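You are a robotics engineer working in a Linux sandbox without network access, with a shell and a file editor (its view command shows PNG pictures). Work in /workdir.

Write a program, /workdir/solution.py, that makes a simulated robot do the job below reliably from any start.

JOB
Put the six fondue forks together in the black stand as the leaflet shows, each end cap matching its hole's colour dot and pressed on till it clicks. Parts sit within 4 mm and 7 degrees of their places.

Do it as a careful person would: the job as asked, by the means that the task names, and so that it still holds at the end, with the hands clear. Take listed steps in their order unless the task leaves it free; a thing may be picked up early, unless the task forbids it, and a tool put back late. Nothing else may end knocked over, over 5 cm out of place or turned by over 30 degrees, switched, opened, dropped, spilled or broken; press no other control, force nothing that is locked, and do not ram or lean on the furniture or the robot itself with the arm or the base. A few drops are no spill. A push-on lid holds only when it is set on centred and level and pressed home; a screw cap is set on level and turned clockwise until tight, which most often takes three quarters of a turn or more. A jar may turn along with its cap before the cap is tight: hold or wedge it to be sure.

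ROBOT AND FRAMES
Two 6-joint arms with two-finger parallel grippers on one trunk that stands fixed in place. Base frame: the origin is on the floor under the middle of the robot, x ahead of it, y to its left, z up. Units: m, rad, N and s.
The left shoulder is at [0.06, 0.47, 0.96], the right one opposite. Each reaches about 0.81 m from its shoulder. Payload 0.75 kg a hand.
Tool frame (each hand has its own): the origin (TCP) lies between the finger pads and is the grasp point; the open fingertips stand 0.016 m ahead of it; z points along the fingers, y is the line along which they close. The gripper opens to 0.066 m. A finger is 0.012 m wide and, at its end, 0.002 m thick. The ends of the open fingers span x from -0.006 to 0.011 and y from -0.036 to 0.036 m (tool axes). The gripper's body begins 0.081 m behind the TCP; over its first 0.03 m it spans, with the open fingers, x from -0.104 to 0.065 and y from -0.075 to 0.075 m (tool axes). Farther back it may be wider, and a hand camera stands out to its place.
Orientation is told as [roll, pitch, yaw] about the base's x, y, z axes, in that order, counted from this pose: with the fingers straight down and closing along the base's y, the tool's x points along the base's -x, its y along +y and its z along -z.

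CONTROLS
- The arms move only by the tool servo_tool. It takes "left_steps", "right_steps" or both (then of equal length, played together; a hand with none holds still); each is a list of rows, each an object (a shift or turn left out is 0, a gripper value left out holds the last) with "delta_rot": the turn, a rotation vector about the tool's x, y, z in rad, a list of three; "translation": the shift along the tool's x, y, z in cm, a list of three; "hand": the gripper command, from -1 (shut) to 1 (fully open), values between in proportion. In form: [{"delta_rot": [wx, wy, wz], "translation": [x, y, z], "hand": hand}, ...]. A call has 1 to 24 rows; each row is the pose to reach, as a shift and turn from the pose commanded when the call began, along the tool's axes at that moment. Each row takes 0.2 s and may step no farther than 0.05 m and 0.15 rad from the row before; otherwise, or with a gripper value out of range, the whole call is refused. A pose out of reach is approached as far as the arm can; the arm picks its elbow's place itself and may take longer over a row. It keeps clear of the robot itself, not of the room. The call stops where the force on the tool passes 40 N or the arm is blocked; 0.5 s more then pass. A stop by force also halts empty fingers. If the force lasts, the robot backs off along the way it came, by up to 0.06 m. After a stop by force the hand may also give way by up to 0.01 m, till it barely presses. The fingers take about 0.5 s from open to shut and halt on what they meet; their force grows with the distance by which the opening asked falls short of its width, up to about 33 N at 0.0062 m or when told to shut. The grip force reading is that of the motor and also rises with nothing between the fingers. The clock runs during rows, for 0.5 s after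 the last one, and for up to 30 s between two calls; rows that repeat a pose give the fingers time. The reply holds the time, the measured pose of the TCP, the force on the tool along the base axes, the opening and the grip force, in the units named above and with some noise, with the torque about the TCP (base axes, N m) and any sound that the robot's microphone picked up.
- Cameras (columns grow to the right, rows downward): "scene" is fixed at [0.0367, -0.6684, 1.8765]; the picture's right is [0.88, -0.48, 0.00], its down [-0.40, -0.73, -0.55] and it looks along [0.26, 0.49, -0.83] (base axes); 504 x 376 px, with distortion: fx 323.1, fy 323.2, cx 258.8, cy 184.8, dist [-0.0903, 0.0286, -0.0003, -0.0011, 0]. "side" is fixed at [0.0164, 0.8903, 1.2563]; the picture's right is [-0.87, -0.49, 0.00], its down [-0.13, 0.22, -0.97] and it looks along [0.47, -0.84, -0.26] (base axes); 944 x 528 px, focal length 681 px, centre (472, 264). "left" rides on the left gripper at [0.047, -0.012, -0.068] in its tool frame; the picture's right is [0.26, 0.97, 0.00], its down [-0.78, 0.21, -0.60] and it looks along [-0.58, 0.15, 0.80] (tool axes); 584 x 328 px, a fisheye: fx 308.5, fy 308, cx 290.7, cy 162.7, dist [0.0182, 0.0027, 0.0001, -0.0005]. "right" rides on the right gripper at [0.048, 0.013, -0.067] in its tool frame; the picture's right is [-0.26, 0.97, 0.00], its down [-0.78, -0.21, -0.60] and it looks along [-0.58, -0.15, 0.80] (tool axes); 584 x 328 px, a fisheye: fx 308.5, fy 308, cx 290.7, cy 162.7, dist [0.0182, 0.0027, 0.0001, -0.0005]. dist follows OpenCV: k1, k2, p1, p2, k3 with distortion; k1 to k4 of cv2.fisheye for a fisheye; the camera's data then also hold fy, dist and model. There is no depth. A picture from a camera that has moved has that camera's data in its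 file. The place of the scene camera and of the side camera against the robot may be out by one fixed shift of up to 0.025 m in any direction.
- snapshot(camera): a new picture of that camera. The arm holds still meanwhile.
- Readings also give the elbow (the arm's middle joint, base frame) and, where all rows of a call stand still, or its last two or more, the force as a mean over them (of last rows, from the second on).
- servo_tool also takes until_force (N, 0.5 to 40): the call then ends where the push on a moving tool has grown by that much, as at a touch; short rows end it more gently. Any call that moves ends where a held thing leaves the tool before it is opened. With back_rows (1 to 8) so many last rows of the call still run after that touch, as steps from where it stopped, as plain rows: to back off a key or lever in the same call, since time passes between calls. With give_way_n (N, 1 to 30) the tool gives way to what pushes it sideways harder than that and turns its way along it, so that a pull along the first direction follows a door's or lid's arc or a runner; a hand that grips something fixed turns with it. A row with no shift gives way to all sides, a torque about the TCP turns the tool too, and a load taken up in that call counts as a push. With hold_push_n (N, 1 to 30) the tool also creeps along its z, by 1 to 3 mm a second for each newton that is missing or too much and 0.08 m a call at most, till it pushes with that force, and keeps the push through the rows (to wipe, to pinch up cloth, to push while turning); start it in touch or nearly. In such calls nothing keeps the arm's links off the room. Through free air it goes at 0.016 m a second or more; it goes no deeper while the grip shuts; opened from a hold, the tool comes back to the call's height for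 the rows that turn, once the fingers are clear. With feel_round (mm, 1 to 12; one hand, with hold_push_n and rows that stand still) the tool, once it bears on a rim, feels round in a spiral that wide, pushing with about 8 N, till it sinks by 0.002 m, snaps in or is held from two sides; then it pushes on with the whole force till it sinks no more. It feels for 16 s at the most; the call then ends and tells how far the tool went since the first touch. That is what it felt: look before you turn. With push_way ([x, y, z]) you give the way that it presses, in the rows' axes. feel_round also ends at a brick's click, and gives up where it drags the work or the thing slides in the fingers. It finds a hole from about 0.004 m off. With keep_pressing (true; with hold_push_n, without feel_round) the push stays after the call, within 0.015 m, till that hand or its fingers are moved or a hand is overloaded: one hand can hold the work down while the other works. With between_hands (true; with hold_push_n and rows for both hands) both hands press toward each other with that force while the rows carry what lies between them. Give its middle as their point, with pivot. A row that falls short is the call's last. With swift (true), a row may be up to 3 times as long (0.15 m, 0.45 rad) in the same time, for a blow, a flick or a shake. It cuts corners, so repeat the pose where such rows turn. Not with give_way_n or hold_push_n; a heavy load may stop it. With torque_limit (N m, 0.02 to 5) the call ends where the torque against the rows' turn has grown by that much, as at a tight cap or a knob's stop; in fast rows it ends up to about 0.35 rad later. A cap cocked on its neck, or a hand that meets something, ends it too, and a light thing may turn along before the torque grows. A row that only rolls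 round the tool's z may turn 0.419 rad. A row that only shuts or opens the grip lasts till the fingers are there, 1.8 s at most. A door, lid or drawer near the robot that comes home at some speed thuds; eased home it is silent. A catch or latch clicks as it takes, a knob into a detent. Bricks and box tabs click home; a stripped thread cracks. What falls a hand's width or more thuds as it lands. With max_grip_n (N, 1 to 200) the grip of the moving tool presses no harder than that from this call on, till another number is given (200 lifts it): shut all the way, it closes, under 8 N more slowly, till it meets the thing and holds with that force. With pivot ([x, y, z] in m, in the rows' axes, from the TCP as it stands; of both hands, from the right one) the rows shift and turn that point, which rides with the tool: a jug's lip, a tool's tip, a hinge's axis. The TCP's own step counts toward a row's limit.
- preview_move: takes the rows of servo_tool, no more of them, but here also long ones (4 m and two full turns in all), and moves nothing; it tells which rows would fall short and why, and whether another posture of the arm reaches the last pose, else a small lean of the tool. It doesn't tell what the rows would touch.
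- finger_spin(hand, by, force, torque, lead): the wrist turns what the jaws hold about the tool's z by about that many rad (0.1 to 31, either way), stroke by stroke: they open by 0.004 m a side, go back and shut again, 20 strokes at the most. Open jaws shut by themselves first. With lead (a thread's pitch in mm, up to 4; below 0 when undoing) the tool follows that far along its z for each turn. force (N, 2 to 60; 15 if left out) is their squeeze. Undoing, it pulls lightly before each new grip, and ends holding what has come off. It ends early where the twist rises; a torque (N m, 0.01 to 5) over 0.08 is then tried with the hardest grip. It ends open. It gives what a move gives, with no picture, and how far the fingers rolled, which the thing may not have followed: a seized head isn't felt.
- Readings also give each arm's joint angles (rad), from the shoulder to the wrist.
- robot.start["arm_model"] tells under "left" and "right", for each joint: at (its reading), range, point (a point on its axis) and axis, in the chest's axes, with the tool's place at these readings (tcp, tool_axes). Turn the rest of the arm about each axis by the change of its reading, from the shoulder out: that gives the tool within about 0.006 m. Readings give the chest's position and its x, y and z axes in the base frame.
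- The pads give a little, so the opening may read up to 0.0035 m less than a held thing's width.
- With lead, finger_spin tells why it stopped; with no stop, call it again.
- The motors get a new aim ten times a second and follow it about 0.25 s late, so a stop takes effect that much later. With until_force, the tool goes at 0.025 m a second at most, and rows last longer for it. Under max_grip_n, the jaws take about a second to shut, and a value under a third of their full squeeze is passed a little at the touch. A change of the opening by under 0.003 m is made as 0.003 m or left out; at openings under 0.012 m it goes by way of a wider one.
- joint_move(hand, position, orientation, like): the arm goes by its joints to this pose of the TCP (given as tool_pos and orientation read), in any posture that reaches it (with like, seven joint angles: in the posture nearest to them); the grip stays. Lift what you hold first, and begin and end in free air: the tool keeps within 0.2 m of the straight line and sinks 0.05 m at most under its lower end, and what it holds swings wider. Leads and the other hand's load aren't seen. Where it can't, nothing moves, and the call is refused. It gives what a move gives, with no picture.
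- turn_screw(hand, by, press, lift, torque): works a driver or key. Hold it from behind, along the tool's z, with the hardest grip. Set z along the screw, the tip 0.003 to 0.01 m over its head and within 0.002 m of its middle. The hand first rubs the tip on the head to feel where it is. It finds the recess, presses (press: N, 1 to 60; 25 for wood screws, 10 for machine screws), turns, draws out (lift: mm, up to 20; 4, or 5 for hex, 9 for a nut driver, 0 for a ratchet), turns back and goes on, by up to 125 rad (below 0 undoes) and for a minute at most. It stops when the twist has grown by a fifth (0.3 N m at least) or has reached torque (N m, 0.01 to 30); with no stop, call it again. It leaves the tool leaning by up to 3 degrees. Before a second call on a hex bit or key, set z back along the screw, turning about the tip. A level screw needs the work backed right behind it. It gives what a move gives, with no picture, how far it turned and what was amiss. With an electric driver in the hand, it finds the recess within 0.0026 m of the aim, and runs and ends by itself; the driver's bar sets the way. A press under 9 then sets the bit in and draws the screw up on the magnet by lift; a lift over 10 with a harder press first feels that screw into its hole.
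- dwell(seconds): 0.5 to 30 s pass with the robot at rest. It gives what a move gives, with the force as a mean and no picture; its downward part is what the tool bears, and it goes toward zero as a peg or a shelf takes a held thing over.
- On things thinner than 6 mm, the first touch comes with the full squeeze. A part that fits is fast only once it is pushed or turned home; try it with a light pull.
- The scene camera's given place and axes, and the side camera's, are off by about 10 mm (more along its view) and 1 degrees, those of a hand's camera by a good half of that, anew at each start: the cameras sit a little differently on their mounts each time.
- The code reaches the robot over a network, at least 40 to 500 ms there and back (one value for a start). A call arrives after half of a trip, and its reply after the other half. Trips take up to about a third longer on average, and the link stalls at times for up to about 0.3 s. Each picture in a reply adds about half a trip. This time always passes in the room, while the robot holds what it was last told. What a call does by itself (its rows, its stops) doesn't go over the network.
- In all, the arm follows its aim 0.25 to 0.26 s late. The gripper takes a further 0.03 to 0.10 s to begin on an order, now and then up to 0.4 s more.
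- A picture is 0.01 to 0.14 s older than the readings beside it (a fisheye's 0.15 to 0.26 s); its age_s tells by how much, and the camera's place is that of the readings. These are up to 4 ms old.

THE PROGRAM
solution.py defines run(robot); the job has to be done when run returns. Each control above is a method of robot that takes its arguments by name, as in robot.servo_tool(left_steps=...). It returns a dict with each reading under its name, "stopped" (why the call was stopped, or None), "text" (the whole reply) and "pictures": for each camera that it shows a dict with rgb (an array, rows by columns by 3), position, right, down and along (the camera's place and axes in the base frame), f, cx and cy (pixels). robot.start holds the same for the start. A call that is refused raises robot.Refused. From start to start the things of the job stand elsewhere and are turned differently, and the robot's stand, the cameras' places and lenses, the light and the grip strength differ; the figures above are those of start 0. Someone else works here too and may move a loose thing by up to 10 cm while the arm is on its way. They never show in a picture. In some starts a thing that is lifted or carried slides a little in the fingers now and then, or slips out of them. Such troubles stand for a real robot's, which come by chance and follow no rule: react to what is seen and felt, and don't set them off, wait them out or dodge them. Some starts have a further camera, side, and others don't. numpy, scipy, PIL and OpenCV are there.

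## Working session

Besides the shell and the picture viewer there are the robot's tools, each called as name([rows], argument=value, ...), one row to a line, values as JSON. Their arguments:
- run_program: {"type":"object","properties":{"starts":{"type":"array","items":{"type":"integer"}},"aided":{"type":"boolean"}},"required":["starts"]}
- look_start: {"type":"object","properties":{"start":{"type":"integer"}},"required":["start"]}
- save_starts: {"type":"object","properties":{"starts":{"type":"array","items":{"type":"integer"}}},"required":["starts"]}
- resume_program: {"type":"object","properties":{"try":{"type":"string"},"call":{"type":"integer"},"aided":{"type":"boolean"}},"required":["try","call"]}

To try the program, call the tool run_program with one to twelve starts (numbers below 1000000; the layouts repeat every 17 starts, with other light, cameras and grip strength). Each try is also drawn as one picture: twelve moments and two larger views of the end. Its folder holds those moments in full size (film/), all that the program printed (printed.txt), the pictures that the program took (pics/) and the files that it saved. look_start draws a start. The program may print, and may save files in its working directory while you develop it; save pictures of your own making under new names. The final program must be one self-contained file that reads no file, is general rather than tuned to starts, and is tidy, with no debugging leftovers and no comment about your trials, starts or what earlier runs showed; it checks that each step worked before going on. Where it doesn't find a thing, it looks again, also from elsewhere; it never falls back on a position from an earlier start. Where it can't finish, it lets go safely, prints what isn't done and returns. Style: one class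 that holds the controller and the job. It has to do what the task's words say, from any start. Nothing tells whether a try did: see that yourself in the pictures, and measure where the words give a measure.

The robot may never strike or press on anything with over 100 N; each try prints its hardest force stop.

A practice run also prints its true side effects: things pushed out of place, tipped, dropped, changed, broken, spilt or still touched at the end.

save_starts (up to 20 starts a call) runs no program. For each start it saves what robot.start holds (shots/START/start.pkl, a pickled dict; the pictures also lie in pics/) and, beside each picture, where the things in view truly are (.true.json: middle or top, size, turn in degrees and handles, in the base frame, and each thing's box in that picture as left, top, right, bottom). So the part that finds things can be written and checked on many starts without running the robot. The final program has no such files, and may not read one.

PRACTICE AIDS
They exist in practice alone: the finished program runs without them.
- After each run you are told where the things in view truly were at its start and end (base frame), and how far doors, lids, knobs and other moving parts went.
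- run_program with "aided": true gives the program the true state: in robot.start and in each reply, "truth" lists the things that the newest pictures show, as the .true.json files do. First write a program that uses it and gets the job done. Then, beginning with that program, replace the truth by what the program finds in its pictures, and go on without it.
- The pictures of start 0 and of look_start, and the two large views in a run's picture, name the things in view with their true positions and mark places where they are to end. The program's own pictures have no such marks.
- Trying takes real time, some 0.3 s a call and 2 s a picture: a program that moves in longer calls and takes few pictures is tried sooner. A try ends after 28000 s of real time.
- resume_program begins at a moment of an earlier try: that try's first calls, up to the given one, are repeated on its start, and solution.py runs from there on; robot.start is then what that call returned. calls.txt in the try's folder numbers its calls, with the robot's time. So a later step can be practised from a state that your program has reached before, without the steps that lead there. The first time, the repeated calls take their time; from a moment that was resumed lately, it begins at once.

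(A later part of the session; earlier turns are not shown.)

```bash
cd /workdir && cat src/d_motion.py && cat src/g_work.py | tail -150
```

```text
# ---------------------------------------------------------------- the job

class ForkJob:
    """Controls both arms and assembles the forks. A step that fails raises RuntimeError."""

    def __init__(self, robot):
        self.robot = robot
        self.failures = (RuntimeError, robot.Refused)
        self.reading = robot.start
        self.rng = np.random.default_rng(0)
        self.serial = 0
        self.arms = {hand: self.new_arm(hand) for hand in HANDS}
        self.unexplored = self.new_thing("unexplored", UNEXPLORED, frame())
        self.things = [self.new_thing("kitchen", KITCHEN, frame()), self.unexplored]
        self.stand = self.board = self.rack = self.dots = self.wood = None
        self.move = self.lost_at = self.rack_home = None
        self.clicked, self.unrest, self.searches = False, 0, 0
        self.forks = [[] for _ in STAND_HOLES]

    def new_name(self, kind):
        self.serial += 1
        return f"{kind} {self.serial}"

    def new_thing(self, kind, form, pose):
        return Record(name=self.new_name(kind), kind=kind, shape=form, pose=pose)

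    def add(self, kind, form, pose):
        self.things.append(self.new_thing(kind, form, pose))
        return self.things[-1]

    def new_arm(self, hand):
        """offset: true less read joint angles; aim: the commanded joint angles;
        lead: how far the aim must be ahead to move each joint backward and forward."""
        picture = self.robot.start["pictures"][hand]
        axes = Rotation.from_matrix(np.c_[picture["right"], picture["down"], picture["along"]])
        pose = self.read_pose(hand)
        return Record(name=hand, offset=np.zeros(6), aim=joints_for(hand, pose), synced=False,
                      lead=np.outer((-1, 1), JOINT_FRICTION), held=None, in_hand=None, lens=None,
                      mount=inv(pose) @ frame(picture["position"], axes.as_rotvec()))

    # ------------------------------------------------------------ readings

    def read_pose(self, hand):
        turn = Rotation.from_euler("xyz", self.reading[hand + "_orientation"])
        return frame(self.reading[hand + "_tool_pos"], turn.as_rotvec()) @ FINGERS_DOWN

    def joints(self, hand):
        return joints_for(hand, self.read_pose(hand)) + self.arms[hand].offset

    def tool(self, hand):
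        return tool_pose(hand, self.joints(hand))

    def opening(self, hand):
        return self.reading[hand + "_gripper_width"]

    def halt(self):
        """Why the last move did not run to its end, or None."""
        return self.reading["stopped"] or ("out of reach" if "out of reach" in self.reading["text"] else None)

    def take_reply(self, reply):
        self.reading = reply
        self.clicked |= any(sound in str(reply.get("heard")) for sound in ("snap", "click"))
        for hand, arm in self.arms.items():
            if arm.held:
                arm.held.pose = self.tool(hand) @ arm.in_hand
        if self.halt():
            for arm in self.arms.values():
                arm.synced = False
            raise RuntimeError(f"a move ended early: {self.halt()}")

    # ------------------------------------------------------------ commands

    def aim_for(self, hand, joints, way):
        """The command that brings the soft joints to these angles, each moving in its way."""
        arm = self.arms[hand]
        lead = arm.lead.mean(0) + way * (arm.lead[1] - arm.lead[0]) / 2
        return joints - arm.offset + sag(hand, joints) + lead

    def jump(self, hand, aim):
        """A short absolute move; it is finer than rows and makes the commanded pose known."""
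        arm, pose = self.arms[hand], tool_pose(hand, aim)
        if norm(place(pose) - place(self.read_pose(hand))) > 0.06:
            arm.synced = False
            raise RuntimeError(f"the {hand} hand is far from where it was sent")
        turn = Rotation.from_matrix((pose @ FINGERS_DOWN)[:3, :3])
        like = np.insert(aim * READING_SIGN[hand], 2, 0)
        try:
            reply = self.robot.joint_move(hand=hand, position=place(pose).tolist(), like=like.tolist(),
                                          orientation=turn.as_euler("xyz").tolist())
        except self.robot.Refused:
            return self.steer(hand, [aim], 0.01)
        arm.aim, arm.synced = aim, True
        self.take_reply(reply)

    def steer(self, hand, aims, pace, rest=0):
        """Rows through the aims, at most a pace (m) apart."""
        arm, path = self.arms[hand], []
        for start, end in zip([arm.aim] + list(aims), aims):
            poses = tool_pose(hand, np.linspace(start, end, 9))
            steps = np.array([twist(step) for step in inv(poses[:-1]) @ poses[1:]])
            longest = max(norm(steps[:, :3], axis=1).max(), 0.33 * norm(steps[:, 3:], axis=1).max())
            path += list(np.linspace(start, end, int(8 * longest / pace) + 2)[1:])
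        path += path[-1:] * rest
        for first in range(0, len(path), 24):
            some = np.array(path[first:first + 24])
            steps = map(twist, inv(tool_pose(hand, arm.aim)) @ tool_pose(hand, some))
            rows = [{"translation": (100 * step[:3]).tolist(), "delta_rot": step[3:].tolist()}
                    for step in steps]
            self.reading = self.robot.servo_tool(**{hand + "_steps": rows})
            arm.aim = joints_for(hand, self.read_pose(hand)) if self.halt() else some[-1]
            self.take_reply(self.reading)

    def follow(self, hand, path, pace, rest=0):
        """Moves along true joint angles, with friction and sag allowed for."""
        if not self.arms[hand].synced:
            self.jump(hand, self.aim_for(hand, self.joints(hand), 0))
        aims = []
        for start, end in zip([self.joints(hand)] + list(path), path):
            way = np.tanh((end - start) / (0.02 * abs(end - start).max() + 1e-4))
            aims += [self.aim_for(hand, start + share * (end - start), way) for share in (0.25, 1)]
        self.steer(hand, aims, pace, rest)

    def glide(self, hand, goal, pace):
        """Moves the tool along a straight line."""
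        start = self.tool(hand)
        step = twist(inv(start) @ goal)
        shares = np.linspace(0, 1, int(norm(step[:3]) / 0.02) + 2)[1:, None]
        path = joints_for(hand, start @ frame(shares * step[:3], shares * step[3:]))
        self.follow(hand, path, pace, rest=1)

    def settle(self, hand, goal, point, tolerance):
        """Trims the joints till a point of the tool is within tolerance of its place at the goal.
        Height counts less than sideways offset."""
        arm, weight = self.arms[hand], np.array([1, 1, 0.4, 0.04, 0.04, 0.01])
        for _ in range(7):
            joints = self.joints(hand)
            tool = tool_pose(hand, joints)
            miss = weight * np.r_[carry(goal, point) - carry(tool, point), twist(goal @ inv(tool))[3:]]
            if norm(miss) < tolerance:
                break
            axes = [pose[:3, :3] @ axis for pose, (axis, _) in zip(links(hand, joints), CHAIN)]
            rates = np.c_[levers(hand, joints, carry(tool, point)), axes] * weight
            step = np.linalg.solve(rates @ rates.T + 0.015 ** 2 * np.eye(6), rates @ miss)
            way = np.sign(step) * (abs(step) * norm(rates, axis=1) > tolerance / 3)
            self.jump(hand, self.aim_for(hand, joints + step * abs(way), way))
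            short = np.clip(joints + step - self.joints(hand), -0.006, 0.006)
            arm.lead = np.clip(arm.lead + 0.6 * short * np.array([way < 0, way > 0]), -0.02, 0.02)

    def set_opening(self, hand, width):
        rows = [{"hand": 2 * width / FULL_OPENING - 1}] * 4
        self.take_reply(self.robot.servo_tool(**{hand + "_steps": rows}))

    # ------------------------------------------------------------ room to move

    def hand_things(self, hand, tool):
        """Both fingers, the gripper's body and the camera for a pose of the tool."""
        half = self.opening(hand) / 2
        fingers = [tool @ frame(side * half * Y) @ np.diag([1, side, 1, 1]) for side in (1, -1)]
        return [*(self.new_thing("finger", FINGER, pose) for pose in fingers),
                self.new_thing("gripper", GRIPPER, tool),
                self.new_thing("camera", CAMERA, tool @ self.arms[hand].mount)]

    def balls(self, hand, joints, opening, loaded=True):
        """Centres and radii of the balls that cover an arm and what it holds."""
        arm, poses = self.arms[hand], links(hand, joints)
        finger = FINGER_BALLS + np.r_[opening / 2 * Y, 0]
        balls = np.r_[finger, finger * (1, -1, 1, 1), GRIPPER_BALLS]
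        if arm.held and loaded:
            load = [(0, 0, z, radius) for _, _, middle, radius, _, half, _ in arm.held.shape.prisms
                    for z in np.arange(middle - half, middle + half, 8 * MM) + min(half, 4 * MM)]
            load = np.array(load)
            balls = np.r_[balls, np.c_[carry(arm.in_hand, load[:, :3]), load[:, 3]]]
        centres = [carry(poses[-1], balls[:, :3]), carry(poses[2], FOREARM_BALLS[:, :3])]
        return np.concatenate(centres, -2), np.r_[balls[:, 3], FOREARM_BALLS[:, 3]]

    def room(self, hand, joints, opening, ignore=(), other_at=(), loaded=True):
        """For rows of joint angles: the least distance of the arm from everything else,
        the other arm included at the given joint angles."""
        centres, radii = self.balls(hand, joints, opening, loaded)
        least = np.full(len(joints), 0.1)
        for thing in self.things:
            if thing not in ignore and thing is not self.arms[hand].held:
                least = np.minimum(least, (distance_to(thing, centres) - radii).min(1))
        for other_joints in other_at:
            others = self.balls(OTHER[hand], other_joints, self.opening(OTHER[hand]))
            for centre, radius in list(zip(*others))[::2]:
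                gap = norm(centres - centre, axis=2) - radii - radius
                least = np.minimum(least, gap.min(1) - 0.015)
        return least

    def joint_margin(self, hand, joints):
        """How far (rad) the joints keep from their limits and from a stretched arm or wrist."""
        read = joints - self.arms[hand].offset
        return np.minimum(read - JOINT_LOW, JOINT_HIGH - read).min(-1)

    def route(self, hand, goal, attempts=250):
        """Joint angles to pass on a clear way to the goal, or None. Chains of random steps
        grow from both ends till two of them can be joined; the room asked for grows with
        the distance from the ends, and shrinks as attempts fail. After a halt the straight
        way is not tried again."""
        start, arm, rng = self.joints(hand), self.arms[hand], self.rng
        ends = place(tool_pose(hand, np.array([start, goal])))

        def room(joints):
            return self.room(hand, joints, self.opening(hand), other_at=[self.joints(OTHER[hand])])

        def clear(a, b, care=1.0):
            path = np.linspace(a, b, int(abs(b - a).max() / 0.025) + 3)
            apart = norm(place(tool_pose(hand, path))[:, None] - ends, axis=2)
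            wanted = np.minimum((slacks + 0.25 * care ** 2 * apart).min(1), 0.02 * care)
            return (room(path[::5]) > wanted[::5]).all() and (room(path) > wanted).all()

        def aside(joints):
            spread, tool = rng.uniform(0.2, 1.6), tool_pose(hand, joints)
            shift = rng.normal(size=3) * 0.05 + (-0.02, 0, 0.06) - 0.04 * tool[:3, 2]
            moved = joints_for(hand, frame(spread * shift) @ tool)
            if rng.random() < 0.5:
                moved[3:] = joints[3:] + spread * rng.normal(size=3) * 0.1
            return np.clip(moved, JOINT_LOW + arm.offset + 0.05, JOINT_HIGH + arm.offset)

        slacks = room(np.array([start, goal])) - 2 * MM
        if not self.halt() and clear(start, goal):
            return [goal]
        chains = [[start]], [[goal]]
        for attempt in range(2 * attempts):
            own, others = chains[attempt % 2], chains[1 - attempt % 2]
            chain, care = own[rng.integers(len(own)) * (rng.random() < 0.6)], max(0.4, 1 - attempt / 300)
            via = aside(chain[-1])
            if clear(chain[-1], via, care):
                own.append(chain + [via])
                for partner in others[:1] + others[1:][-2:]:
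                    if clear(via, partner[-1], care):
                        path = own[-1] + partner[::-1]
                        return (path[::-1] if attempt % 2 else path)[1:]
        return None

    def travel(self, hand, goal, path=None):
        """Moves through free air to true joint angles."""
        path = path or self.route(hand, goal)
        if path is None:
            raise RuntimeError(f"the {hand} arm finds no clear way")
        self.follow(hand, path, 0.025 if self.arms[hand].held else 0.04)
        if norm(place(self.tool(hand)) - place(tool_pose(hand, goal))) > 10 * MM:
            self.jump(hand, self.aim_for(hand, goal, 0))

    def park(self, hand):
        goal = joints_for(hand, frame((0.27, SHOULDER[hand][1], 1.27), 145 * DEG * Y))
        if abs(self.joints(hand) - goal).max() > 0.1:
            self.travel(hand, goal)

        or slides. The joints are aimed so that the push stays upright."""
        joints, start, aside = self.joints(hand), carry(self.tool(hand), point), ZERO
        give = levers(hand, joints, start) / JOINT_STIFFNESS[:, None]
        rest = self.aim_for(hand, joints, np.tanh(give @ -Z / 2e-4))
        for force in forces:
            where = carry(self.tool(hand), point)
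            if self.clicked or where[2] < start[2] - 4 * MM:
                break
            aside = aside + 400 * (target - where) * (1, 1, 0)
            self.steer(hand, [rest + give @ (aside - force * Z)], 6 * MM, rest=2)

    def put(self, move):
        """Fits the held part into or onto its place."""
        hand, part, hole, kind = move.hand, move.part, move.goal, PARTS[move.part.kind]
        seat = self.seat(part.kind, hole)
        if norm(self.offset_from(hand, seat)[:2]) < HOVER:
            self.lower(hand, seat, kind.depth + HOVER, 5 * MM)
        else:
            self.travel(hand, joints_for(hand, frame((kind.depth + HOVER) * Z) @ seat @ move.put))
        for turns in HOPS:
            views = self.watch(hand, hole)
            self.measure(hand, hole, views)
            sight = unit(sum(unit(place(part.pose) - place(view.pose)) for view in views) * (1, 1, 0))
            if self.enter(hand, hole, [ZERO] + [carry(turned(Z, turn * DEG), 2 * MM * sight) for turn in turns]):
                break
            self.unrest = 0.6
        else:
            if part.kind != "stem":
                self.put_back(move)
                self.lose(part)
            raise RuntimeError(f"a {part.kind} does not go onto its place")
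        seat = self.seat(part.kind, hole)
        if part.kind == "cap":
            forces = np.linspace(5, 0.72 * self.reading[hand + "_gripper_force"], 5)
            self.press(hand, place(self.arms[hand].in_hand), place(seat), forces)
        else:
            self.lower(hand, seat, 25 * MM, 8 * MM)
            self.lower(hand, seat, -4 * MM, 4 * MM)
        self.release(move)
        part.pose, part.home = seat, self.clicked
        if part.kind != "cap":
            self.spot(hand, part, 1)
            self.expect(part, 0.25)
        part.pose, self.unrest = seat, 0
        self.forks[hole].append(part)

    def push_home(self, cap):
        """Presses a cap that sits on its fork home with the flat underside of the shut fingers."""
        top = frame(16 * MM * Z)
        tilts = turned(Y, np.pi / 2 + UNDERSIDE_SLOPE + np.array([0, 7, 14]) * DEG)[:, None]
        poses = top @ YAWS @ tilts @ frame(-UNDERSIDE)
        hand, grasp = self.easiest(poses, [
            self.ease(hand, cap.pose @ poses, 0, 2 * HOVER, cap) * [[1], [0.3], [0.1]] for hand in HANDS])
        pose = self.approach(hand, cap, frame(-HOVER * Z) @ grasp, 30 * MM, 0.5)
        tool, self.clicked = pose @ grasp, False
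        self.glide(hand, frame(HOVER * Z) @ tool @ frame(-STAND_OFF * Z), 10 * MM)
        self.set_opening(hand, 0)
        self.glide(hand, frame(HOVER * Z) @ tool, 10 * MM)
        self.settle(hand, frame(7 * MM * Z) @ tool, UNDERSIDE, MM)
        self.glide(hand, frame(-4 * MM * Z) @ tool, 3 * MM)
        self.press(hand, UNDERSIDE, place(pose), np.arange(6, 35, 4))
        self.steer(hand, [self.aim_for(hand, self.joints(hand), 0)], 6 * MM)
        self.glide(hand, frame(2 * HOVER * Z) @ tool, 8 * MM)
        cap.home = self.clicked
        if not cap.home:
            if self.unrest:
                self.lose(cap)
            raise RuntimeError("a cap does not click")

    # ------------------------------------------------------------ the whole job

    def unclicked(self):
        return [fork[2] for fork in self.forks if len(fork) == 3 and not getattr(fork[2], "home", False)]

    def take_next(self, kind):
        """Takes the next part; one that the empty rack hems in is made room for first."""
        move = self.plan(kind)
        hemmed_in = all(map(is_low, self.loose(kind))) and any(
            distance_to(self.rack, middle_of(part)[None], 0.15)[0] < 0.15 for part in self.loose(kind))
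        if hemmed_in and self.rack_home is None and (move is None or move.ease < TIGHT):
            home = place(self.rack.pose)
            self.slide_rack(0.1 * Y * np.sign(home[1] - place(self.stand.pose)[1]))
            self.rack_home = home
        elif move:
            self.take(move)
        else:
            for part in filter(is_fallen, self.loose(kind)):
                self.lose(part)
            raise RuntimeError(f"no {kind} can be brought to its place")

    def work_on(self, kind):
        """Does the next piece of work on one kind of part."""
        move = self.move
        if move and not self.holds(move.hand):
            self.release(move)
            self.lose(move.part)
            raise RuntimeError(f"a {kind} is not in the hand")
        if self.dots is None:
            self.survey()
        elif move and np.ndim(move.goal):
            self.set_down(move, move.goal, move.put)
        elif move:
            self.put(move)
        elif self.missing(kind) and (self.searches < 2 or not self.loose(kind)):
            self.find_parts(kind)
        elif self.open_holes(kind):
            self.take_next(kind)
        else:
            self.push_home(self.rng.choice(self.unclicked()))

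    def assemble(self, kind):
        """Fits all parts of one kind, taking the work up again after a trouble."""
        troubles = 0
        while self.open_holes(kind) or self.unclicked():
            try:
                self.work_on(kind)
            except self.failures as trouble:
                troubles, self.unrest = troubles + 1, 0.6
                if troubles > 12:
                    raise
                print(f"Trying again: {trouble}.")

    def clear_hands(self):
        """Puts back what is still held and draws both arms away."""
        try:
            if self.move and self.holds(self.move.hand):
                self.put_back(self.move)
            if self.rack_home is not None:
                self.slide_rack(self.rack_home - place(self.rack.pose))
            for hand in HANDS:
                self.park(hand)
        except self.failures as trouble:
            print(f"The hands are not clear: {trouble}.")

    def run(self):
        try:
            for kind in PARTS:
                self.assemble(kind)
            print("All six forks are together and every cap has clicked.")
        except self.failures as trouble:
            print(f"Not finished: {trouble}.")
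            for number, fork in enumerate(self.forks, 1):
                lacking = list(PARTS)[len(fork):] or ["click"] * (fork[2] in self.unclicked())
                if lacking:
                    print(f"Fork {number} lacks its {', '.join(lacking)}.")
        self.clear_hands()


def run(robot):
    ForkJob(robot).run()
```

```bash
cd /workdir && cat src/c_vision.py && cat replay.py t47.py t48.py
```

```text
# ---------------------------------------------------------------- pictures

def read_view(name, picture):
    """A fisheye picture with its lens and its edges."""
    tone = cv2.GaussianBlur(np.sqrt(picture["rgb"].astype(np.float32) + 4) * 16, (0, 0), 0.6)
    return Record(name=name, rgb=picture["rgb"], fields={}, own_hand=[], other_hand=[],
                  focal=np.array([picture["f"], picture["fy"]]), bend=np.r_[1, picture["dist"]],
                  centre=np.array([picture["cx"], picture["cy"]]),
                  size=np.array(tone.shape[1::-1]), free=np.ones(tone.shape[:2], np.uint8),
                  slopes=[cv2.Sobel(tone, cv2.CV_32F, *way) / 8 for way in ((1, 0), (0, 1))])


def project(view, points):
    local = (points - place(view.pose)) @ view.pose[:3, :3]
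    aside = np.hypot(local[..., 0], local[..., 1]) + 1e-12
    angle = np.arctan2(aside, local[..., 2])
    radius = angle * np.polyval(view.bend[::-1], np.minimum(angle, 1.5) ** 2)
    return view.centre + view.focal * local[..., :2] * (radius / aside)[..., None]


def sample(image, pixels):
    """Picture values at a two-dimensional array of pixel places; zero outside."""
    return cv2.remap(image, np.clip(pixels, -9, 9999).astype(np.float32), None, cv2.INTER_LINEAR)


def edge_field(view, blur):
    """Edge strength and doubled edge angle as one vector, so that clutter averages out."""
    if blur not in view.fields:
        gx, gy = view.slopes
        strength = np.sqrt((gx * gx + gy * gy).sum(2)) + 1e-3
        field = np.dstack([(gx * gx - gy * gy).sum(2), (2 * gx * gy).sum(2)])
        field *= (view.free / (strength * np.hypot(strength, 7)))[..., None]
        view.fields[blur] = cv2.GaussianBlur(field, (0, 0), blur) * max(1, blur ** 0.7)
    return view.fields[blur]


def edge_score(view, pixels, normals, blur):
    """From -1 to 1: whether an edge with the given normal runs through each pixel."""
    field = sample(edge_field(view, blur), pixels)
    x, y = normals[..., 0], normals[..., 1]
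    return field[..., 0] * (x * x - y * y) + field[..., 1] * (2 * x * y)


def hidden(blockers, eye, points):
    """Which points the blockers hide from the eye."""
    result = np.zeros(len(points), bool)
    points = points + 1.2 * MM * unit(eye - points)
    for blocker in blockers:
        back = inv(blocker.pose)
        start, end = carry(back, points), carry(back, eye)
        for planes in blocker.shape.hulls:
            depth = start @ planes[:, :3].T + planes[:, 3] + 0.1 * MM
            rate = (end - start) @ planes[:, :3].T + 1e-12
            enter = np.where(rate < 0, -depth / rate, 0).max(1)
            leave = np.where(rate > 0, -depth / rate, 1).min(1)
            result |= np.maximum(enter, 0) < np.minimum(leave, 1)
    return result


def outline_from(outline, pose, eye):
    """An outline's points and directions at one or many poses, and which face the eye."""
    point, tangent, face_a, face_b, radius, taper = np.split(outline, (3, 6, 9, 12, 13), 1)
    eye = carry(inv(pose), eye)[..., None, :]
    x, y, z = np.split(eye, 3, -1)
    reach = np.hypot(x, y) + 1e-9
    cosine = np.clip((abs(radius) - taper * (z - point[:, 2:])) / reach, -1, 1)
    radial = (cosine * (x * X + y * Y) + np.sign(radius) * np.sqrt(1 - cosine ** 2) * (x * Y - y * X)) / reach
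    point, tangent = point + abs(radius) * radial, tangent - taper * radial
    ray = unit(eye - point)
    facing = np.where(face_a.any(1), np.maximum((ray * face_a).sum(-1), (ray * face_b).sum(-1)) > 0.08,
                      abs(cosine[..., 0]) < 0.95)
    return carry(pose, point), tangent @ np.swapaxes(pose[..., :3, :3], -1, -2), facing


def pixel_normals(view, points, tangents):
    pixels = project(view, points)
    return pixels, unit(project(view, points + 1e-4 * tangents) - pixels)[..., ::-1] * (1, -1)


def trace(view, things, blockers, margin=-3):
    """The outline points of the things that a view should show."""
    outlines = [outline_from(thing.shape.outline, thing.pose, place(view.pose)) for thing in things]
    points, tangents, shown = (np.concatenate(column) for column in zip(*outlines))
    owners = np.repeat(np.arange(len(things)), [len(outline[0]) for outline in outlines])
    pixels, normals = pixel_normals(view, points, tangents)
    shown &= ((pixels > -margin) & (pixels < view.size - 1 + margin)).all(1)
    shown[shown] = ~hidden(blockers + view.other_hand, place(view.pose), points[shown])
    if margin < 0:
        shown[shown] = ~hidden(view.own_hand, ZERO, carry(inv(view.pose), points[shown]))
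    return Record(points=points[shown], pixels=pixels[shown], normals=normals[shown],
                  owners=owners[shown])


def slopes_across(view, seen, steps):
    """How steeply the picture changes at some steps along each traced point's normal."""
    pixels = seen.pixels[:, None] + seen.normals[:, None] * steps[:, None]
    return norm(sum(sample(image, pixels) * seen.normals[:, axis, None, None]
                    for axis, image in enumerate(view.slopes)), axis=2)


def nearest_edges(view, seen, window):
    """How far along its normal an edge lies from each traced point, and whether one does."""
    steps = np.arange(-window - 1, window + 1.01, 0.25)
    slope = slopes_across(view, seen, steps)
    peaks = slope * (slope >= np.roll(slope, 1, 1)) * (slope > np.roll(slope, -1, 1))
    peaks *= abs(steps) <= window
    best = (np.minimum(peaks, 25) * np.exp(-0.5 * (steps / (0.6 * window)) ** 2)).argmax(1)
    weight = np.exp(-0.5 * ((steps - steps[best, None]) / 0.8) ** 2) * slope ** 3
    return (weight @ steps) / (weight.sum(1) + 1e-9), peaks[np.arange(len(best)), best] > 3.5


def freedom(members, origin, shift, turn):
    """Lets views or things move as one about a pose; shift (mm) and turn (degrees) are
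    the expected sizes of that motion along and about the pose's axes."""
    sigma = np.r_[np.broadcast_to(shift, 3) * MM, np.broadcast_to(turn, 3) * DEG]
    return Record(members=members, origin=origin.copy(), sigma=sigma, used=np.zeros(6))


def sliding(things, shift, turn=0):
    """The freedom of things that stand on a level top."""
    return freedom(things, frame(place(things[0].pose)), (shift, shift, 0), (0, 0, turn))


def pixel_shifts(view, things, seen, freedoms):
    """How the traced pixels move with each of the freedoms' motions (n x 2 x 6 freedoms)."""
    rates = np.stack([project(view, seen.points + 1e-5 * axis) - seen.pixels
                      for axis in (X, Y, Z)], -1) / 1e-5
    columns = []
    for free in freedoms:
        sign = np.array([thing in free.members for thing in things], float)[seen.owners]
        sign -= view in free.members
        if not sign.any():
            columns.append(np.zeros(rates.shape[:2] + (6,)))
            continue
        spin = np.cross((seen.points - place(free.origin))[:, None], rates)
        axes = free.origin[:3, :3]
        columns.append(np.dstack([rates @ axes, spin @ axes]) * free.sigma * sign[:, None, None])
    return np.dstack(columns)


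def displace(freedoms, amounts):
    for free, amount in zip(freedoms, amounts.reshape(-1, 6)):
        motion = free.origin @ frame(*np.split(amount * free.sigma, 2)) @ inv(free.origin)
        free.used = free.used + amount
        for member in free.members:
            member.pose = motion @ member.pose


def search(views, things, freedoms, blockers, rng, draws=1500):
    """Moves the freedoms to where the outlines meet most edges, from far off."""
    traces = [(view, trace(view, things, blockers, 30)) for view in views]
    traces = [(view, seen, pixel_shifts(view, things, seen, freedoms))
              for view, seen in traces if len(seen.points)]
    if not traces:
        return
    rates = np.vstack([np.einsum("ni,nik->nk", seen.normals, shifts) for _, seen, shifts in traces])
    stiffness = rates.T @ rates / len(rates)
    size = len(stiffness)
    pool = rng.normal(size=(draws, size)) * np.minimum(np.arange(draws), 1)[:, None]
    widest = np.clip(np.sqrt(np.trace(stiffness)) / 4, 1.5, 6)
    for blur in [blur for blur in (6, 6, 3, 3, 3, 1.5, 1.5, 1.5) if blur <= widest] + [0.7, 0.7]:
        score = -0.004 * (pool ** 2).sum(1)
        for view, seen, shifts in traces:
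            pixels = seen.pixels + (pool @ shifts.reshape(-1, size).T).reshape(len(pool), -1, 2)
            score += edge_score(view, pixels, seen.normals, blur).sum(1) / len(rates)
        best = pool[np.argsort(-score)[:20]]
        step = np.linalg.cholesky(inv(stiffness / (0.8 * blur) ** 2 + 4 * np.eye(size)))
        pool = np.vstack([best, np.repeat(best, 25, 0) + rng.normal(size=(500, size)) @ step.T])
    displace(freedoms, best[0])


def fit(views, things, freedoms, blockers, windows=(3, 2, 1.5)):
    """Moves the freedoms till the outlines lie on the nearest edges; gives the covariance."""
    total = np.concatenate([free.used for free in freedoms])
    information = np.eye(len(total))
    for window in windows:
        rates, misses = [np.zeros((0, len(total)))], [[]]
        for view in views:
            seen = trace(view, things, blockers)
            if len(seen.points):
                miss, found = nearest_edges(view, seen, window)
                shifts = pixel_shifts(view, things, seen, freedoms)
                rates.append(np.einsum("ni,nik->nk", seen.normals, shifts)[found])
                misses.append(miss[found])
        rates, misses, step = np.vstack(rates), np.concatenate(misses), 0 * total
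        for scale in (window, window / 2, window / 3):
            weighted = rates.T / (1 + ((misses - rates @ step) / scale) ** 2)
            information = weighted @ rates + np.eye(len(total))
            step = np.linalg.solve(information, weighted @ misses - total)
        displace(freedoms, step)
        total += step
    sigma = np.concatenate([free.sigma for free in freedoms])
    return inv(information) * np.outer(sigma, sigma)


def agreement(views, things, blockers, least=12, crisp=False):
    """Mean edge score along the things' outlines; low where too little of them shows.
    With crisp, edges as soft as a shadow's count less."""
    total = count = 0
    for view in views:
        seen = trace(view, things, blockers)
        if len(seen.points):
            score = edge_score(view, seen.pixels[None], seen.normals, 0.7)[0]
            if crisp:
                slope = slopes_across(view, seen, np.array([-3, -1, 0, 1, 3]))
                softness = np.minimum(slope[:, 0], slope[:, 4]) / (slope[:, 1:4].max(1) + 1e-3)
                score *= np.clip(1.4 - 2 * softness, 0, 1)
            total, count = total + score.sum(), count + len(score)
    return total / max(least, count)


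def lies_free(views, part, blockers):
    """The share of a rod's length with the same colour on both sides of it. Mere edges have none."""
    flank = part.shape.outline[part.shape.outline[:, 12] > 0]
    axis, alike = carry(part.pose, flank[:, :3]), [False]
    for view in views:
        eye = place(view.pose)
        aside = unit(np.cross(axis - eye, part.pose[:3, 2])) * (flank[:, 12:13] + 6 * MM)
        pixels = project(view, np.array([axis + aside, axis - aside]))
        shown = sample(view.free, pixels).all(0) & ~hidden(blockers, eye, axis)
        left, right = np.log(sample(view.rgb, pixels) + 25.0)
        alike += list(abs(left - right).max(1)[shown] < 0.25)
    return np.mean(alike)


def sweep(views, form, poses, blur):
    """How well the views show a shape at each of many poses."""
    outline = form.outline[::max(1, len(form.outline) // 45) | 1]
    scores = []
    for some in np.array_split(poses.reshape(-1, 4, 4), poses.size // 16000 + 1):
        total, count = np.zeros(len(some)), np.full(len(some), float(len(outline)))
        for view in views:
            probes = project(view, carry(some, outline[::len(outline) // 3, :3]))
            near = np.flatnonzero(sample(view.free, probes).any(1))
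            if len(near):
                points, tangents, facing = outline_from(outline, some[near], place(view.pose))
                pixels, normals = pixel_normals(view, points, tangents)
                total[near] += (edge_score(view, pixels, normals, blur) * facing).sum(1)
                count[near] += (sample(view.free, pixels) * facing).sum(1)
        scores.append(total / count)
    return np.concatenate(scores).reshape(poses.shape[:-2])


def in_sight(view, points, blockers):
    """Which points a view shows."""
    framed = sample(view.free, project(view, points)[None])[0] > 0
    return framed & ~hidden(blockers + view.other_hand, place(view.pose), points)


def tint(views, points, blockers):
    """The colour round some points as two contrasts and a brightness; None if no view shows them."""
    colours = []
    for view in views:
        shown = in_sight(view, points, blockers)
        if shown.mean() > 0.45:
            colours.append(np.median(sample(view.rgb, project(view, points[shown])[None])[0], 0))
    if not colours:
        return None
    red, green, blue = np.median(colours, 0)
    level = max(red, green, blue) + 25
    return np.array([(red - green) / level, ((red + green) / 2 - blue) / level, 0.3 * np.log(level)])


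def level_grid(centre, reach, step):
    """Level points in a square round a centre."""
    steps = np.arange(-reach, reach + step / 2, step)
    return centre + steps[:, None, None] * X + steps[:, None] * Y


def counter_grid(step, height=COUNTER_TOP):
    """Level points over the part of the counter that the arms reach."""
    x, y = np.meshgrid(np.arange(0.24, 0.68, step), np.arange(-0.56, 0.56, step), indexing="ij")
    return np.dstack([x, y, np.full(x.shape, height)])


def peaks(score, count, width):
    """Indices of the highest local maxima of a score map."""
    score = score.astype(np.float32)
    tops = np.argwhere(score >= cv2.dilate(score, np.ones((width, width), np.uint8)))
    return [tuple(top) for top in tops[np.argsort(-score[tuple(tops.T)])[:count]]]


def lattice(score, step, spots, weights, count=1, scales=(1,)):
    """Poses on the counter, facing the robot, at which weighted spots (mm) gather most score."""
    pad = int(0.25 / step)
    padded, (rows, columns) = np.pad(score.astype(np.float32), pad), score.shape
    best, best_yaw = np.full(score.shape, -np.inf), np.zeros(score.shape)
    for yaw, scale in product(np.arange(-135, -44, 1.5) * DEG, scales):
        cells = np.rint(carry(turned(Z, yaw), spots * MM * scale / step)[:, :2]).astype(int) + pad
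        total = sum(weight * padded[i:i + rows, j:j + columns] for (i, j), weight in zip(cells, weights))
        best_yaw[total > best] = yaw
        best = np.maximum(best, total)
    grid = counter_grid(step)
    return [frame(grid[top], best_yaw[top] * Z) for top in peaks(best, count, 11)]


def dot_rows(view):
    """Likely poses of the stand: where a dark bar bears a row of light dots."""
    step = 3 * MM
    grid = counter_grid(step, COUNTER_TOP + STAND_DOTS[0, 2] * MM)
    light = cv2.GaussianBlur(view.rgb.max(2), (0, 0), 1.5) / np.float32(np.median(view.rgb.max(2)[view.free > 0]))
    dark = sample(np.clip(2.2 - 2.5 * light, 0, 1) * view.free, project(view, grid))
    gaps = np.r_[STAND_DOTS - 21 * X, STAND_DOTS[-1:] + 21 * X]
    spots = np.r_[STAND_DOTS, gaps, gaps + 18 * Y]
    return lattice(dark, step, spots, [-1] * 6 + [0.7] * 7 + [0.4] * 7, 5, np.arange(0.86, 1.17, 0.04))

from dv import *
from pm import picmap
import json
cv2.setNumThreads(1)
def pic(f):
    d=json.load(open(f[:-4]+'.json')); d['rgb']=cv2.imread(f)[...,::-1].copy(); return d
S0=pickle.load(open(sorted(glob.glob('shots/*/start.pkl'))[0],'rb'))
class Replay(ForkJob):
    """Feeds recorded pictures to the survey."""
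    def __init__(s,run,seed=0):
        super().__init__(Record(Refused=KeyError,start=dict(S0))); s.rng=np.random.default_rng(seed)
        s.M=picmap(run); s.C=sorted(s.M); s.nominal={h:a.mount.copy() for h,a in s.arms.items()}
        f='shots/%s/start.pkl'%run.split('start')[1]
        if os.path.exists(f):
            st=pickle.load(open(f,'rb'))
            for h in HANDS: s.arms[h].mount=s.nominal[h]=inv(readpose(h,st))@picpose(st['pictures'][h])
        s.poses={h:frame((0.27,SHOULDER[h][1],1.27),145*DEG*Y) for h in HANDS}
        s.robot.dwell=lambda **k:s.reading
    def read_pose(s,hand): return s.poses[hand] if hasattr(s,'poses') else super().read_pose(hand)
    def take_reply(s,r): pass
    def park(s,hand): s.poses[hand]=frame((0.27,SHOULDER[hand][1],1.27),145*DEG*Y)
    def at(s,c):
        hand=s.M[c].split('_')[-1][:-4]; p=pic(s.M[c]); s.poses[hand]=picpose(p)@inv(s.nominal[hand]); s.park(OTHER[hand])
        s.robot.snapshot=lambda camera:{'pictures':{hand:p}}
        v=ForkJob.snap(s,hand); v.call=c; return v
    def snap(s,hand):
        c=[c for c in s.C if hand in s.M[c]][0]; s.C.remove(c); return s.at(c)
    def look(s,hand,*a,**k): return s.snap(hand)
def resid(j,v):
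    a=j.arms[v.hand]; t=twist(v.to_stand@inv(j.stand.pose)@tool_pose(v.hand,v.read+a.offset)@a.mount)
    return '%d:q%.2f %.0fmm %.1fd w%.1f'%(v.call,v.quality,norm(t[:3])*1000,norm(t[3:])/DEG,norm(v.weight@t))
from replay import *
class R(Replay):
    def calibrate(s,views):
        super().calibrate(views); s.V=list(views)
        print('stand',twist(s.stand.pose)[[0,1,5]]*(1000,1000,1/DEG),s.arms['left'].offset/DEG,s.arms['right'].offset/DEG); print('    ',' | '.join(resid(s,v) for v in views))
    def find_holder(s,*a): raise StopIteration
for seed in range(int(sys.argv[2])):
    j=R(sys.argv[1],seed)
    try: j.survey()
    except StopIteration: pass
    print('mount',[twist(inv(j.nominal[h])@j.arms[h].mount)*([1000]*3+[1/DEG]*3) for h in HANDS])
    if seed==0: sheet('t.jpg',[overlay(v,[j.stand],j.things,1,text=str(v.call)) for v in j.V],3)
from replay import *
class R(Replay):
    def calibrate(s,views):
        super().calibrate(views); s.V=list(views)
    def find_stand(s,hand):
        v=super().find_stand(hand); w=Record(**vars(v)); w.pose=s.stand.pose@inv(v.to_stand); base=w.pose
        n=in_sight(w,carry(s.stand.pose,STAND_DOTS*MM),[]).sum(); Q=[]
        for k in (-3,-2,-1,1,2,3):
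            w.pose=base; s.register(w,4,1,(k,)); Q.append(w.quality)
        print(' ',hand,v.call,'q%.2f'%v.quality,'dots',n,np.array(Q),end=''); return v
    def find_holder(s,*a): raise StopIteration
for run in sys.argv[1:]:
    run=run.split('/')[-1]; j=R(run); print(run[-3:],end='')
    try: j.survey()
    except StopIteration: pass
    print('\n    ',' '.join(resid(j,v).split()[0]+'/'+resid(j,v).split()[-1] for v in j.V),'max off %.1f'%(max(abs(a.offset).max() for a in j.arms.values())/DEG))
```

```bash
cd /workdir && cat ed.py && cat dv.py && grep -n "UNEXPLORED\|CAP_LEVEL" src/*.py && sed -n 1,300p src/g_work.py
```

```text
def sub(f,old,new,end=None):
    p='/workdir/src/'+f if '/' not in f else f
    if not p.endswith('.py'):
        import glob; p=glob.glob(p+'*.py')[0]
    s=open(p).read()
    assert s.count(old)==1,(f,s.count(old),old[:60])
    i=s.index(old); j=i+len(old) if end is None else s.index(end,i+len(old))
    open(p,'w').write(s[:i]+new+s[j:])
import os
os.environ['OMP_NUM_THREADS']='1'; os.environ['OPENBLAS_NUM_THREADS']='1'
import glob,pickle,sys,time
open('/workdir/job.py','w').write(''.join(open(f).read() for f in sorted(glob.glob('/workdir/src/*.py'))))
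from job import *
from dvtools import *
src/b_shapes.py:122:UNEXPLORED = shape(prism((860, 0, 1050), (1000, 1800, 360)), prism((800, 0, 950), (1050, 1800, 200)))
src/b_shapes.py:126:CAP_LEVEL = shape(prism((760, 0, 900), (1000, 1800, 58)))
src/d_motion.py:14:        self.unexplored = self.new_thing("unexplored", UNEXPLORED, frame())
src/f_survey.py:96:        self.unexplored.shape = CAP_LEVEL
src/f_survey.py:256:        self.unexplored.shape = CAP_LEVEL
src/g_work.py:79:        self.unexplored.shape = KITCHEN if any(map(is_low, loose)) else CAP_LEVEL

    # ------------------------------------------------------------ planning

    def seat(self, kind, hole):
        """Where a part of this kind ends in a hole's fork."""
        if kind == "stem":
            return self.stand.pose @ frame(STAND_HOLES[hole] * MM)
        return self.forks[hole][0].pose @ frame(PARTS[kind].seat * Z)

    def ease(self, hand, tools, opening, rise, part):
        """For a table of tool poses at a part: above zero if the hand can come, rise and leave,
        and the higher the more room and reach it has to spare. After a trouble, chance has a say."""
        spare = np.ones(tools.shape[:2])
        for back, up in ((0, 0), (0, rise), (STAND_OFF, 0), (STAND_OFF / 2, 0), (0, rise / 2), (0, rise / 5)):
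            good = spare > 0
            joints = joints_for(hand, frame(up * Z) @ tools[good] @ frame(-back * Z))
            value = self.joint_margin(hand, joints) / 0.2
            room = self.room(hand, joints[value > 0], opening, [part], loaded=False)
            value[value > 0] = np.minimum(value[value > 0], np.interp(room / MM, (-1.5, 1.5, 8), (0, 0.07, 1)))
            spare[good] = np.minimum(spare[good], value)
        neighbours = (np.roll(spare, 1, 1).clip(0) + np.roll(spare, -1, 1).clip(0)) / 2
        chance = self.rng.uniform(1 - self.unrest, 1, spare.shape)
        return np.where(spare > 0, 0.9 * spare + 0.1 * neighbours, 0) * chance

    @staticmethod
    def easiest(poses, eases):
        """The hand and the pose with the highest ease."""
        side, *index = np.unravel_index(np.argmax(eases), np.shape(eases))
        if not np.any(eases):
            raise RuntimeError("no hand has room for the next step")
        return HANDS[side], poses[tuple(index)]

    def eases(self, kind, pose, rise, part=None):
        """For each hand and grip, the ease of every grasp of a part at a pose."""
        spec = PARTS[kind]
        return {hand: [way.worth * self.ease(hand, pose @ way.poses, spec.width + way.play, rise, part)
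                       for way in spec.grips] for hand in HANDS}

    @staticmethod
    def moves(part, goal, taking, putting):
        """For each hand and grip that can, the easiest way to bring a part to a goal (a hole or a pose)."""
        spec = PARTS[part.kind]
        for hand in HANDS:
            for way, first, second in zip(spec.grips, taking[hand], putting[hand]):
                both = np.minimum(first.max(1), second.max(1))
                both += 0.05 * both * (first.mean(1) + second.mean(1))
                row = both.argmax()
                if both[row] > 0:
                    yield Record(ease=both[row], hand=hand, part=part, origin=part.pose, goal=goal,
                                 opening=spec.width + way.play, take=way.poses[row, first[row].argmax()],
                                 put=way.poses[row, second[row].argmax()])

    def stops(self, kind):
        """Free poses on the board at which a part may be stood."""
        points, room = self.ground(carry(self.board.pose, PARTS[kind].stops * MM))
        return frame(points[room > 19 * MM])

    def detours(self, parts, hole, taking, putting):
        """First moves of two, for a hole to which no hand brings a part with ease. A stem comes
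        from another hole; a handle or cap is stood on the board, to be taken anew."""
        kind, lift = parts[0].kind, PARTS[parts[0].kind].lift
        if kind == "stem":
            for fork in self.forks:
                if fork and not getattr(fork[0], "relayed", False):
                    yield from self.moves(fork[0], hole, self.eases(kind, fork[0].pose, lift, fork[0]), putting)
            return
        for stop in self.stops(kind):
            there = self.eases(kind, stop, lift)
            onward = max((move.ease for move in self.moves(parts[0], hole, there, putting)), default=0)
            for part in parts if onward else ():
                for move in self.moves(part, stop, taking[part.name], there):
                    move.ease = 0.7 * min(move.ease, onward) + 0.001 * onward
                    yield move

    def plan(self, kind):
        """The next move for a kind of part, or None. The hole that is hardest to reach comes
        first; moves with next to no room come last."""
        spec, loose = PARTS[kind], self.loose(kind)
        self.unexplored.shape = KITCHEN if any(map(is_low, loose)) else CAP_LEVEL
        taking = {part.name: self.eases(kind, part.pose, spec.lift, part) for part in loose}
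        putting = {hole: self.eases(kind, self.seat(kind, hole), spec.depth + HOVER, *self.forks[hole][-1:])
                   for hole in self.open_holes(kind)}
        tight = []
        for hole in sorted(putting, key=lambda hole: np.sum(list(putting[hole].values()))):
            parts = [part for part in loose if getattr(part, "hole", hole) == hole]
            moves = [move for part in parts for move in self.moves(part, hole, taking[part.name], putting[hole])]
            if parts and all(move.ease < 0.15 for move in moves):
                moves += self.detours(parts, hole, taking, putting[hole])
            tight += moves
            if any(move.ease > TIGHT for move in moves):
                break
        return max(tight, key=lambda move: move.ease, default=None)

    # ------------------------------------------------------------ taking a part

    def spot(self, hand, part, shift):
        """Corrects a resting part's pose by a close view and rates how clearly it shows.
        Gives its pose as the hand's readings place it."""
        view = self.snap(hand)
        before, near = view.pose, [thing for thing in self.landmarks() if thing is not part]
        freedoms = [freedom([view], view.pose, 1.5, 0.2), self.resting(part, shift)]
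        search([view], near, freedoms[:1], self.things, self.rng, 500)
        search([view], [part], freedoms[1:], self.things, self.rng, 500)
        fit([view], near + [part], freedoms, self.things)
        part.quality = agreement([view], [part], self.things, crisp=part.kind == "cap")
        if part.kind == "cap" and self.hole_for([view], part) not in (part.hole, None):
            part.quality = 0
        return before @ inv(view.pose) @ part.pose

    def expect(self, part, least):
        """Gives up a part that did not show where it was thought to be."""
        if part.quality < least:
            self.lose(part)
            raise RuntimeError(f"a {part.kind} is not where it should be")

    def approach(self, hand, part, grasp, opening, shift):
        """Brings the open hand before a part; gives the part's pose as spot does."""
        self.park(OTHER[hand])
        self.set_opening(hand, opening)
        stand_off = part.pose @ grasp @ frame(-STAND_OFF * Z)
        self.travel(hand, joints_for(hand, stand_off))
        self.settle(hand, stand_off, PAD, 2.5 * MM)
        return self.spot(hand, part, shift)

    def draw_back(self, hand):
        self.glide(hand, self.tool(hand) @ frame(-STAND_OFF * Z), 10 * MM)

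    def grip_at(self, hand, tool):
        """Moves the open hand in to a pose and shuts it there."""
        before = self.tool(hand)
        self.glide(hand, tool, 10 * MM)
        if norm(carry(self.tool(hand), PAD) - carry(tool, PAD)) > 8 * MM:
            self.glide(hand, before, 10 * MM)
            raise RuntimeError(f"something is in the {hand} hand's way")
        self.settle(hand, tool, PAD, 0.8 * MM)
        self.jump(hand, self.aim_for(hand, self.joints(hand), 0))
        self.set_opening(hand, 0)

    def holds(self, hand):
        return self.opening(hand) > max(0.3 * MM, PARTS[self.arms[hand].held.kind].width - 5 * MM)

    def take(self, move):
        """Grips a part and lifts it clear."""
        hand, part, arm = move.hand, move.part, self.arms[move.hand]
        tool = self.approach(hand, part, move.take, move.opening, 3) @ move.take
        self.expect(part, 0.4)
        self.grip_at(hand, tool)
        part.relayed = self.unseat(part)
        arm.held, arm.in_hand, self.move, self.clicked = part, inv(move.take), move, False
        if self.holds(hand):
            self.glide(hand, frame(PARTS[part.kind].lift * Z) @ self.tool(hand), 8 * MM)

    def release(self, move):
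        """Eases off, lets go and draws the fingers back."""
        hand = move.hand
        self.steer(hand, [self.aim_for(hand, self.joints(hand), 0)], 6 * MM, rest=1)
        self.arms[hand].held = self.move = None
        self.set_opening(hand, move.opening)
        self.draw_back(hand)

    def set_down(self, move, pose, grasp):
        """Rests the held part at a pose. A long part that has slid in the fingers is
        straightened, if there is room for that."""
        hand, part, lift = move.hand, move.part, PARTS[move.part.kind].lift
        tool = self.over_seat(hand, pose @ grasp, pose, 0)
        if part.kind == "cap" or not self.ease(hand, tool[None, None], move.opening, lift, part).any():
            tool = pose @ grasp
        above = frame(lift * Z) @ tool
        self.travel(hand, joints_for(hand, above))
        self.settle(hand, above, PAD, MM)
        self.glide(hand, frame(-2 * MM * Z) @ tool, 4 * MM)
        self.release(move)
        part.pose = pose

    def put_back(self, move):
        """Rests the held part where it was taken; a handle beside its peg."""
        pose = move.origin
        if move.part.kind == "handle" and pose[2, 2] > 0.7:
            pose = min(self.stops("handle"), key=lambda stop: norm(place(stop) - place(pose)), default=pose)
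        self.set_down(move, pose, move.take)

    def slide_rack(self, shift):
        """Takes the empty rack by a side wall and slides it along the counter."""
        rack, opening = self.rack, 36 * MM
        walls = frame(np.array([(x, -30, 62) for x in (-60.5, 60.5)]) * MM, 90 * DEG * Z)[:, None]
        poses = walls @ turned(Y, np.arange(90, 140, 6) * DEG) @ frame(-PAD)
        hand, grasp = self.easiest(poses, [
            np.minimum(self.ease(hand, rack.pose @ poses, opening, 0, None),
                       self.ease(hand, frame(shift) @ rack.pose @ poses, opening, 0, rack)) for hand in HANDS])
        self.grip_at(hand, self.approach(hand, rack, grasp, opening, 3) @ grasp)
        start = self.tool(hand)
        try:
            if self.opening(hand) < 5 * MM:
                raise RuntimeError("the rack is not in the hand")
            self.glide(hand, frame(shift) @ start, 6 * MM)
        finally:
            rack.pose = frame((place(self.tool(hand)) - place(start)) * (1, 1, 0)) @ rack.pose
            self.set_opening(hand, opening)
            self.draw_back(hand)
        self.spot(hand, rack, 3)

    # ------------------------------------------------------------ fitting a part

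    def over_seat(self, hand, tool, seat, height):
        """The tool pose nearest to the given one with the held part in line above its seat."""
        part = tool @ self.arms[hand].in_hand
        return about(place(part), swing(part[:3, 2], seat[:3, 2]), carry(seat, height * Z) - place(part)) @ tool

    def watch(self, hand, hole):
        """Three views of the held part and its place from the other hand: well apart, so that no
        one background misleads, and not along the row, where the forks would hide one another."""
        part = self.arms[hand].held
        kind, seat = PARTS[part.kind], self.seat(part.kind, hole)
        mouth = carry(seat, (kind.depth + kind.end) * Z)
        targets = np.array([mouth - 15 * MM * Z * (part.kind != "stem") + 2 * MM * Z,
                            carry(part.pose, kind.end * Z), carry(part.pose, kind.middle / 2 * Z)])
        path = [joints_for(hand, self.over_seat(hand, self.tool(hand), seat, share * kind.depth))
                for share in (0, 0.5)]
        views = []

        def across(joints, candidates):
            eyes = np.array([place(view.pose) for view in views] or [carry(self.tool(hand), -0.1 * Z)])
            rays = unit(candidates - mouth)
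            level = unit(rays * (1, 1, 0))
            apart = abs(np.cross(level[:, None], unit((eyes - mouth) * (1, 1, 0)))[..., 2]).min(1)
            lined_up = np.maximum(0, 0.45 - abs(level @ self.stand.pose[:3, 1]))
            chance = 0.3 * self.unrest * self.rng.normal(size=len(rays))
            return apart - 5 * lined_up - 2 * norm(candidates - mouth, axis=1) - abs(rays[:, 2] - 0.35) + chance

        for _ in range(3):
            view = self.look(OTHER[hand], targets, (0.15, 0.36), across, path, [part] + self.forks[hole])
            if view:
                views.append(view)
        if not views:
            raise RuntimeError("the other hand cannot see the place")
        return views

    def measure(self, hand, hole, views):
        """Measures the held part against its place in the other hand's views and a view of its own."""
        arm, part, own = self.arms[hand], self.arms[hand].held, self.snap(hand)
        fork, group = self.forks[hole], [self.stand] + sum(self.forks, [])
        pads = self.tool(hand) @ frame(PAD)
        for member in fork:
            member.pose = self.seat(member.kind, hole)
        cameras = [freedom([view], view.pose, 1.5, 0.2) for view in views]
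        for view, camera in zip(views, cameras):
            search([view], group, [camera], self.things, self.rng, 500)
        guess, tries = (part.pose, own.pose), []
        for slips in ((1,), (3, 1), (5, 2, 1)):
            part.pose, own.pose = guess
            for slip in slips:
                freedoms = [freedom([part], pads, (3 * slip, 0.7, 3 * slip), (1, 3 * slip, 1)),
                            freedom([part, own], pads, 2, 0.3)]
                search(views + [own], [part], freedoms, self.things, self.rng, 3000)
            quality = agreement(views + [own], [part], self.things, len(part.shape.outline))
            tries.append((quality - 0.02 * slips[0], part.pose, own.pose, freedoms))
        _, part.pose, own.pose, freedoms = max(tries, key=lambda attempt: attempt[0])
        if fork:
            freedoms.append(freedom(fork, fork[0].pose, (0.5, 0.5, 0.2), (0.15, 0.15, 0)))
            search(views, fork, freedoms[-1:], self.things, self.rng, 500)
        fit(views + [own], group + [part], freedoms + cameras, self.things)
        arm.in_hand = inv(self.tool(hand)) @ part.pose
        part.quality = agreement(views + [own], [part], self.things)
        return own

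    def offset_from(self, hand, seat):
        """The held part's leading end, told from where it is when seated."""
        part = self.arms[hand].held
        end = PARTS[part.kind].end * Z
        return carry(inv(seat) @ part.pose, end) - end

    def lower(self, hand, seat, height, pace):
        """Lowers the held part along its seat's axis; gives the height at which it ends."""
        self.glide(hand, self.over_seat(hand, self.tool(hand), seat, height), pace)
        return self.offset_from(hand, seat)[2]

    def enter(self, hand, hole, asides):
        """Brings the held part's end right over its place and lowers it; while it stands on the rim,
        tries each further offset. Gives whether it went on."""
        arm, kind = self.arms[hand], PARTS[self.arms[hand].held.kind]
        seat, measured = self.seat(arm.held.kind, hole), arm.in_hand
        for aside in asides:
            arm.in_hand = frame(-aside @ self.tool(hand)[:3, :3]) @ measured
            goal = self.over_seat(hand, self.tool(hand), seat, kind.depth + 4 * MM)
            self.glide(hand, goal, 5 * MM)
            self.settle(hand, goal, carry(arm.in_hand, kind.end * Z), kind.play)
            if self.lower(hand, seat, kind.depth - 10 * MM, 3 * MM) < kind.depth - kind.bite:
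                return True
            self.lower(hand, seat, kind.depth + 8 * MM, 5 * MM)
        arm.in_hand = measured
        self.lower(hand, seat, kind.depth + HOVER, 5 * MM)
        return False

    def press(self, hand, point, target, forces):
        """Pushes a point of the tool down on a target, harder step by step, till something clicks
        or slides. The joints are aimed so that the push stays upright."""
        joints, start, aside = self.joints(hand), carry(self.tool(hand), point), ZERO
        give = levers(hand, joints, start) / JOINT_STIFFNESS[:, None]
        rest = self.aim_for(hand, joints, np.tanh(give @ -Z / 2e-4))
        for force in forces:
```

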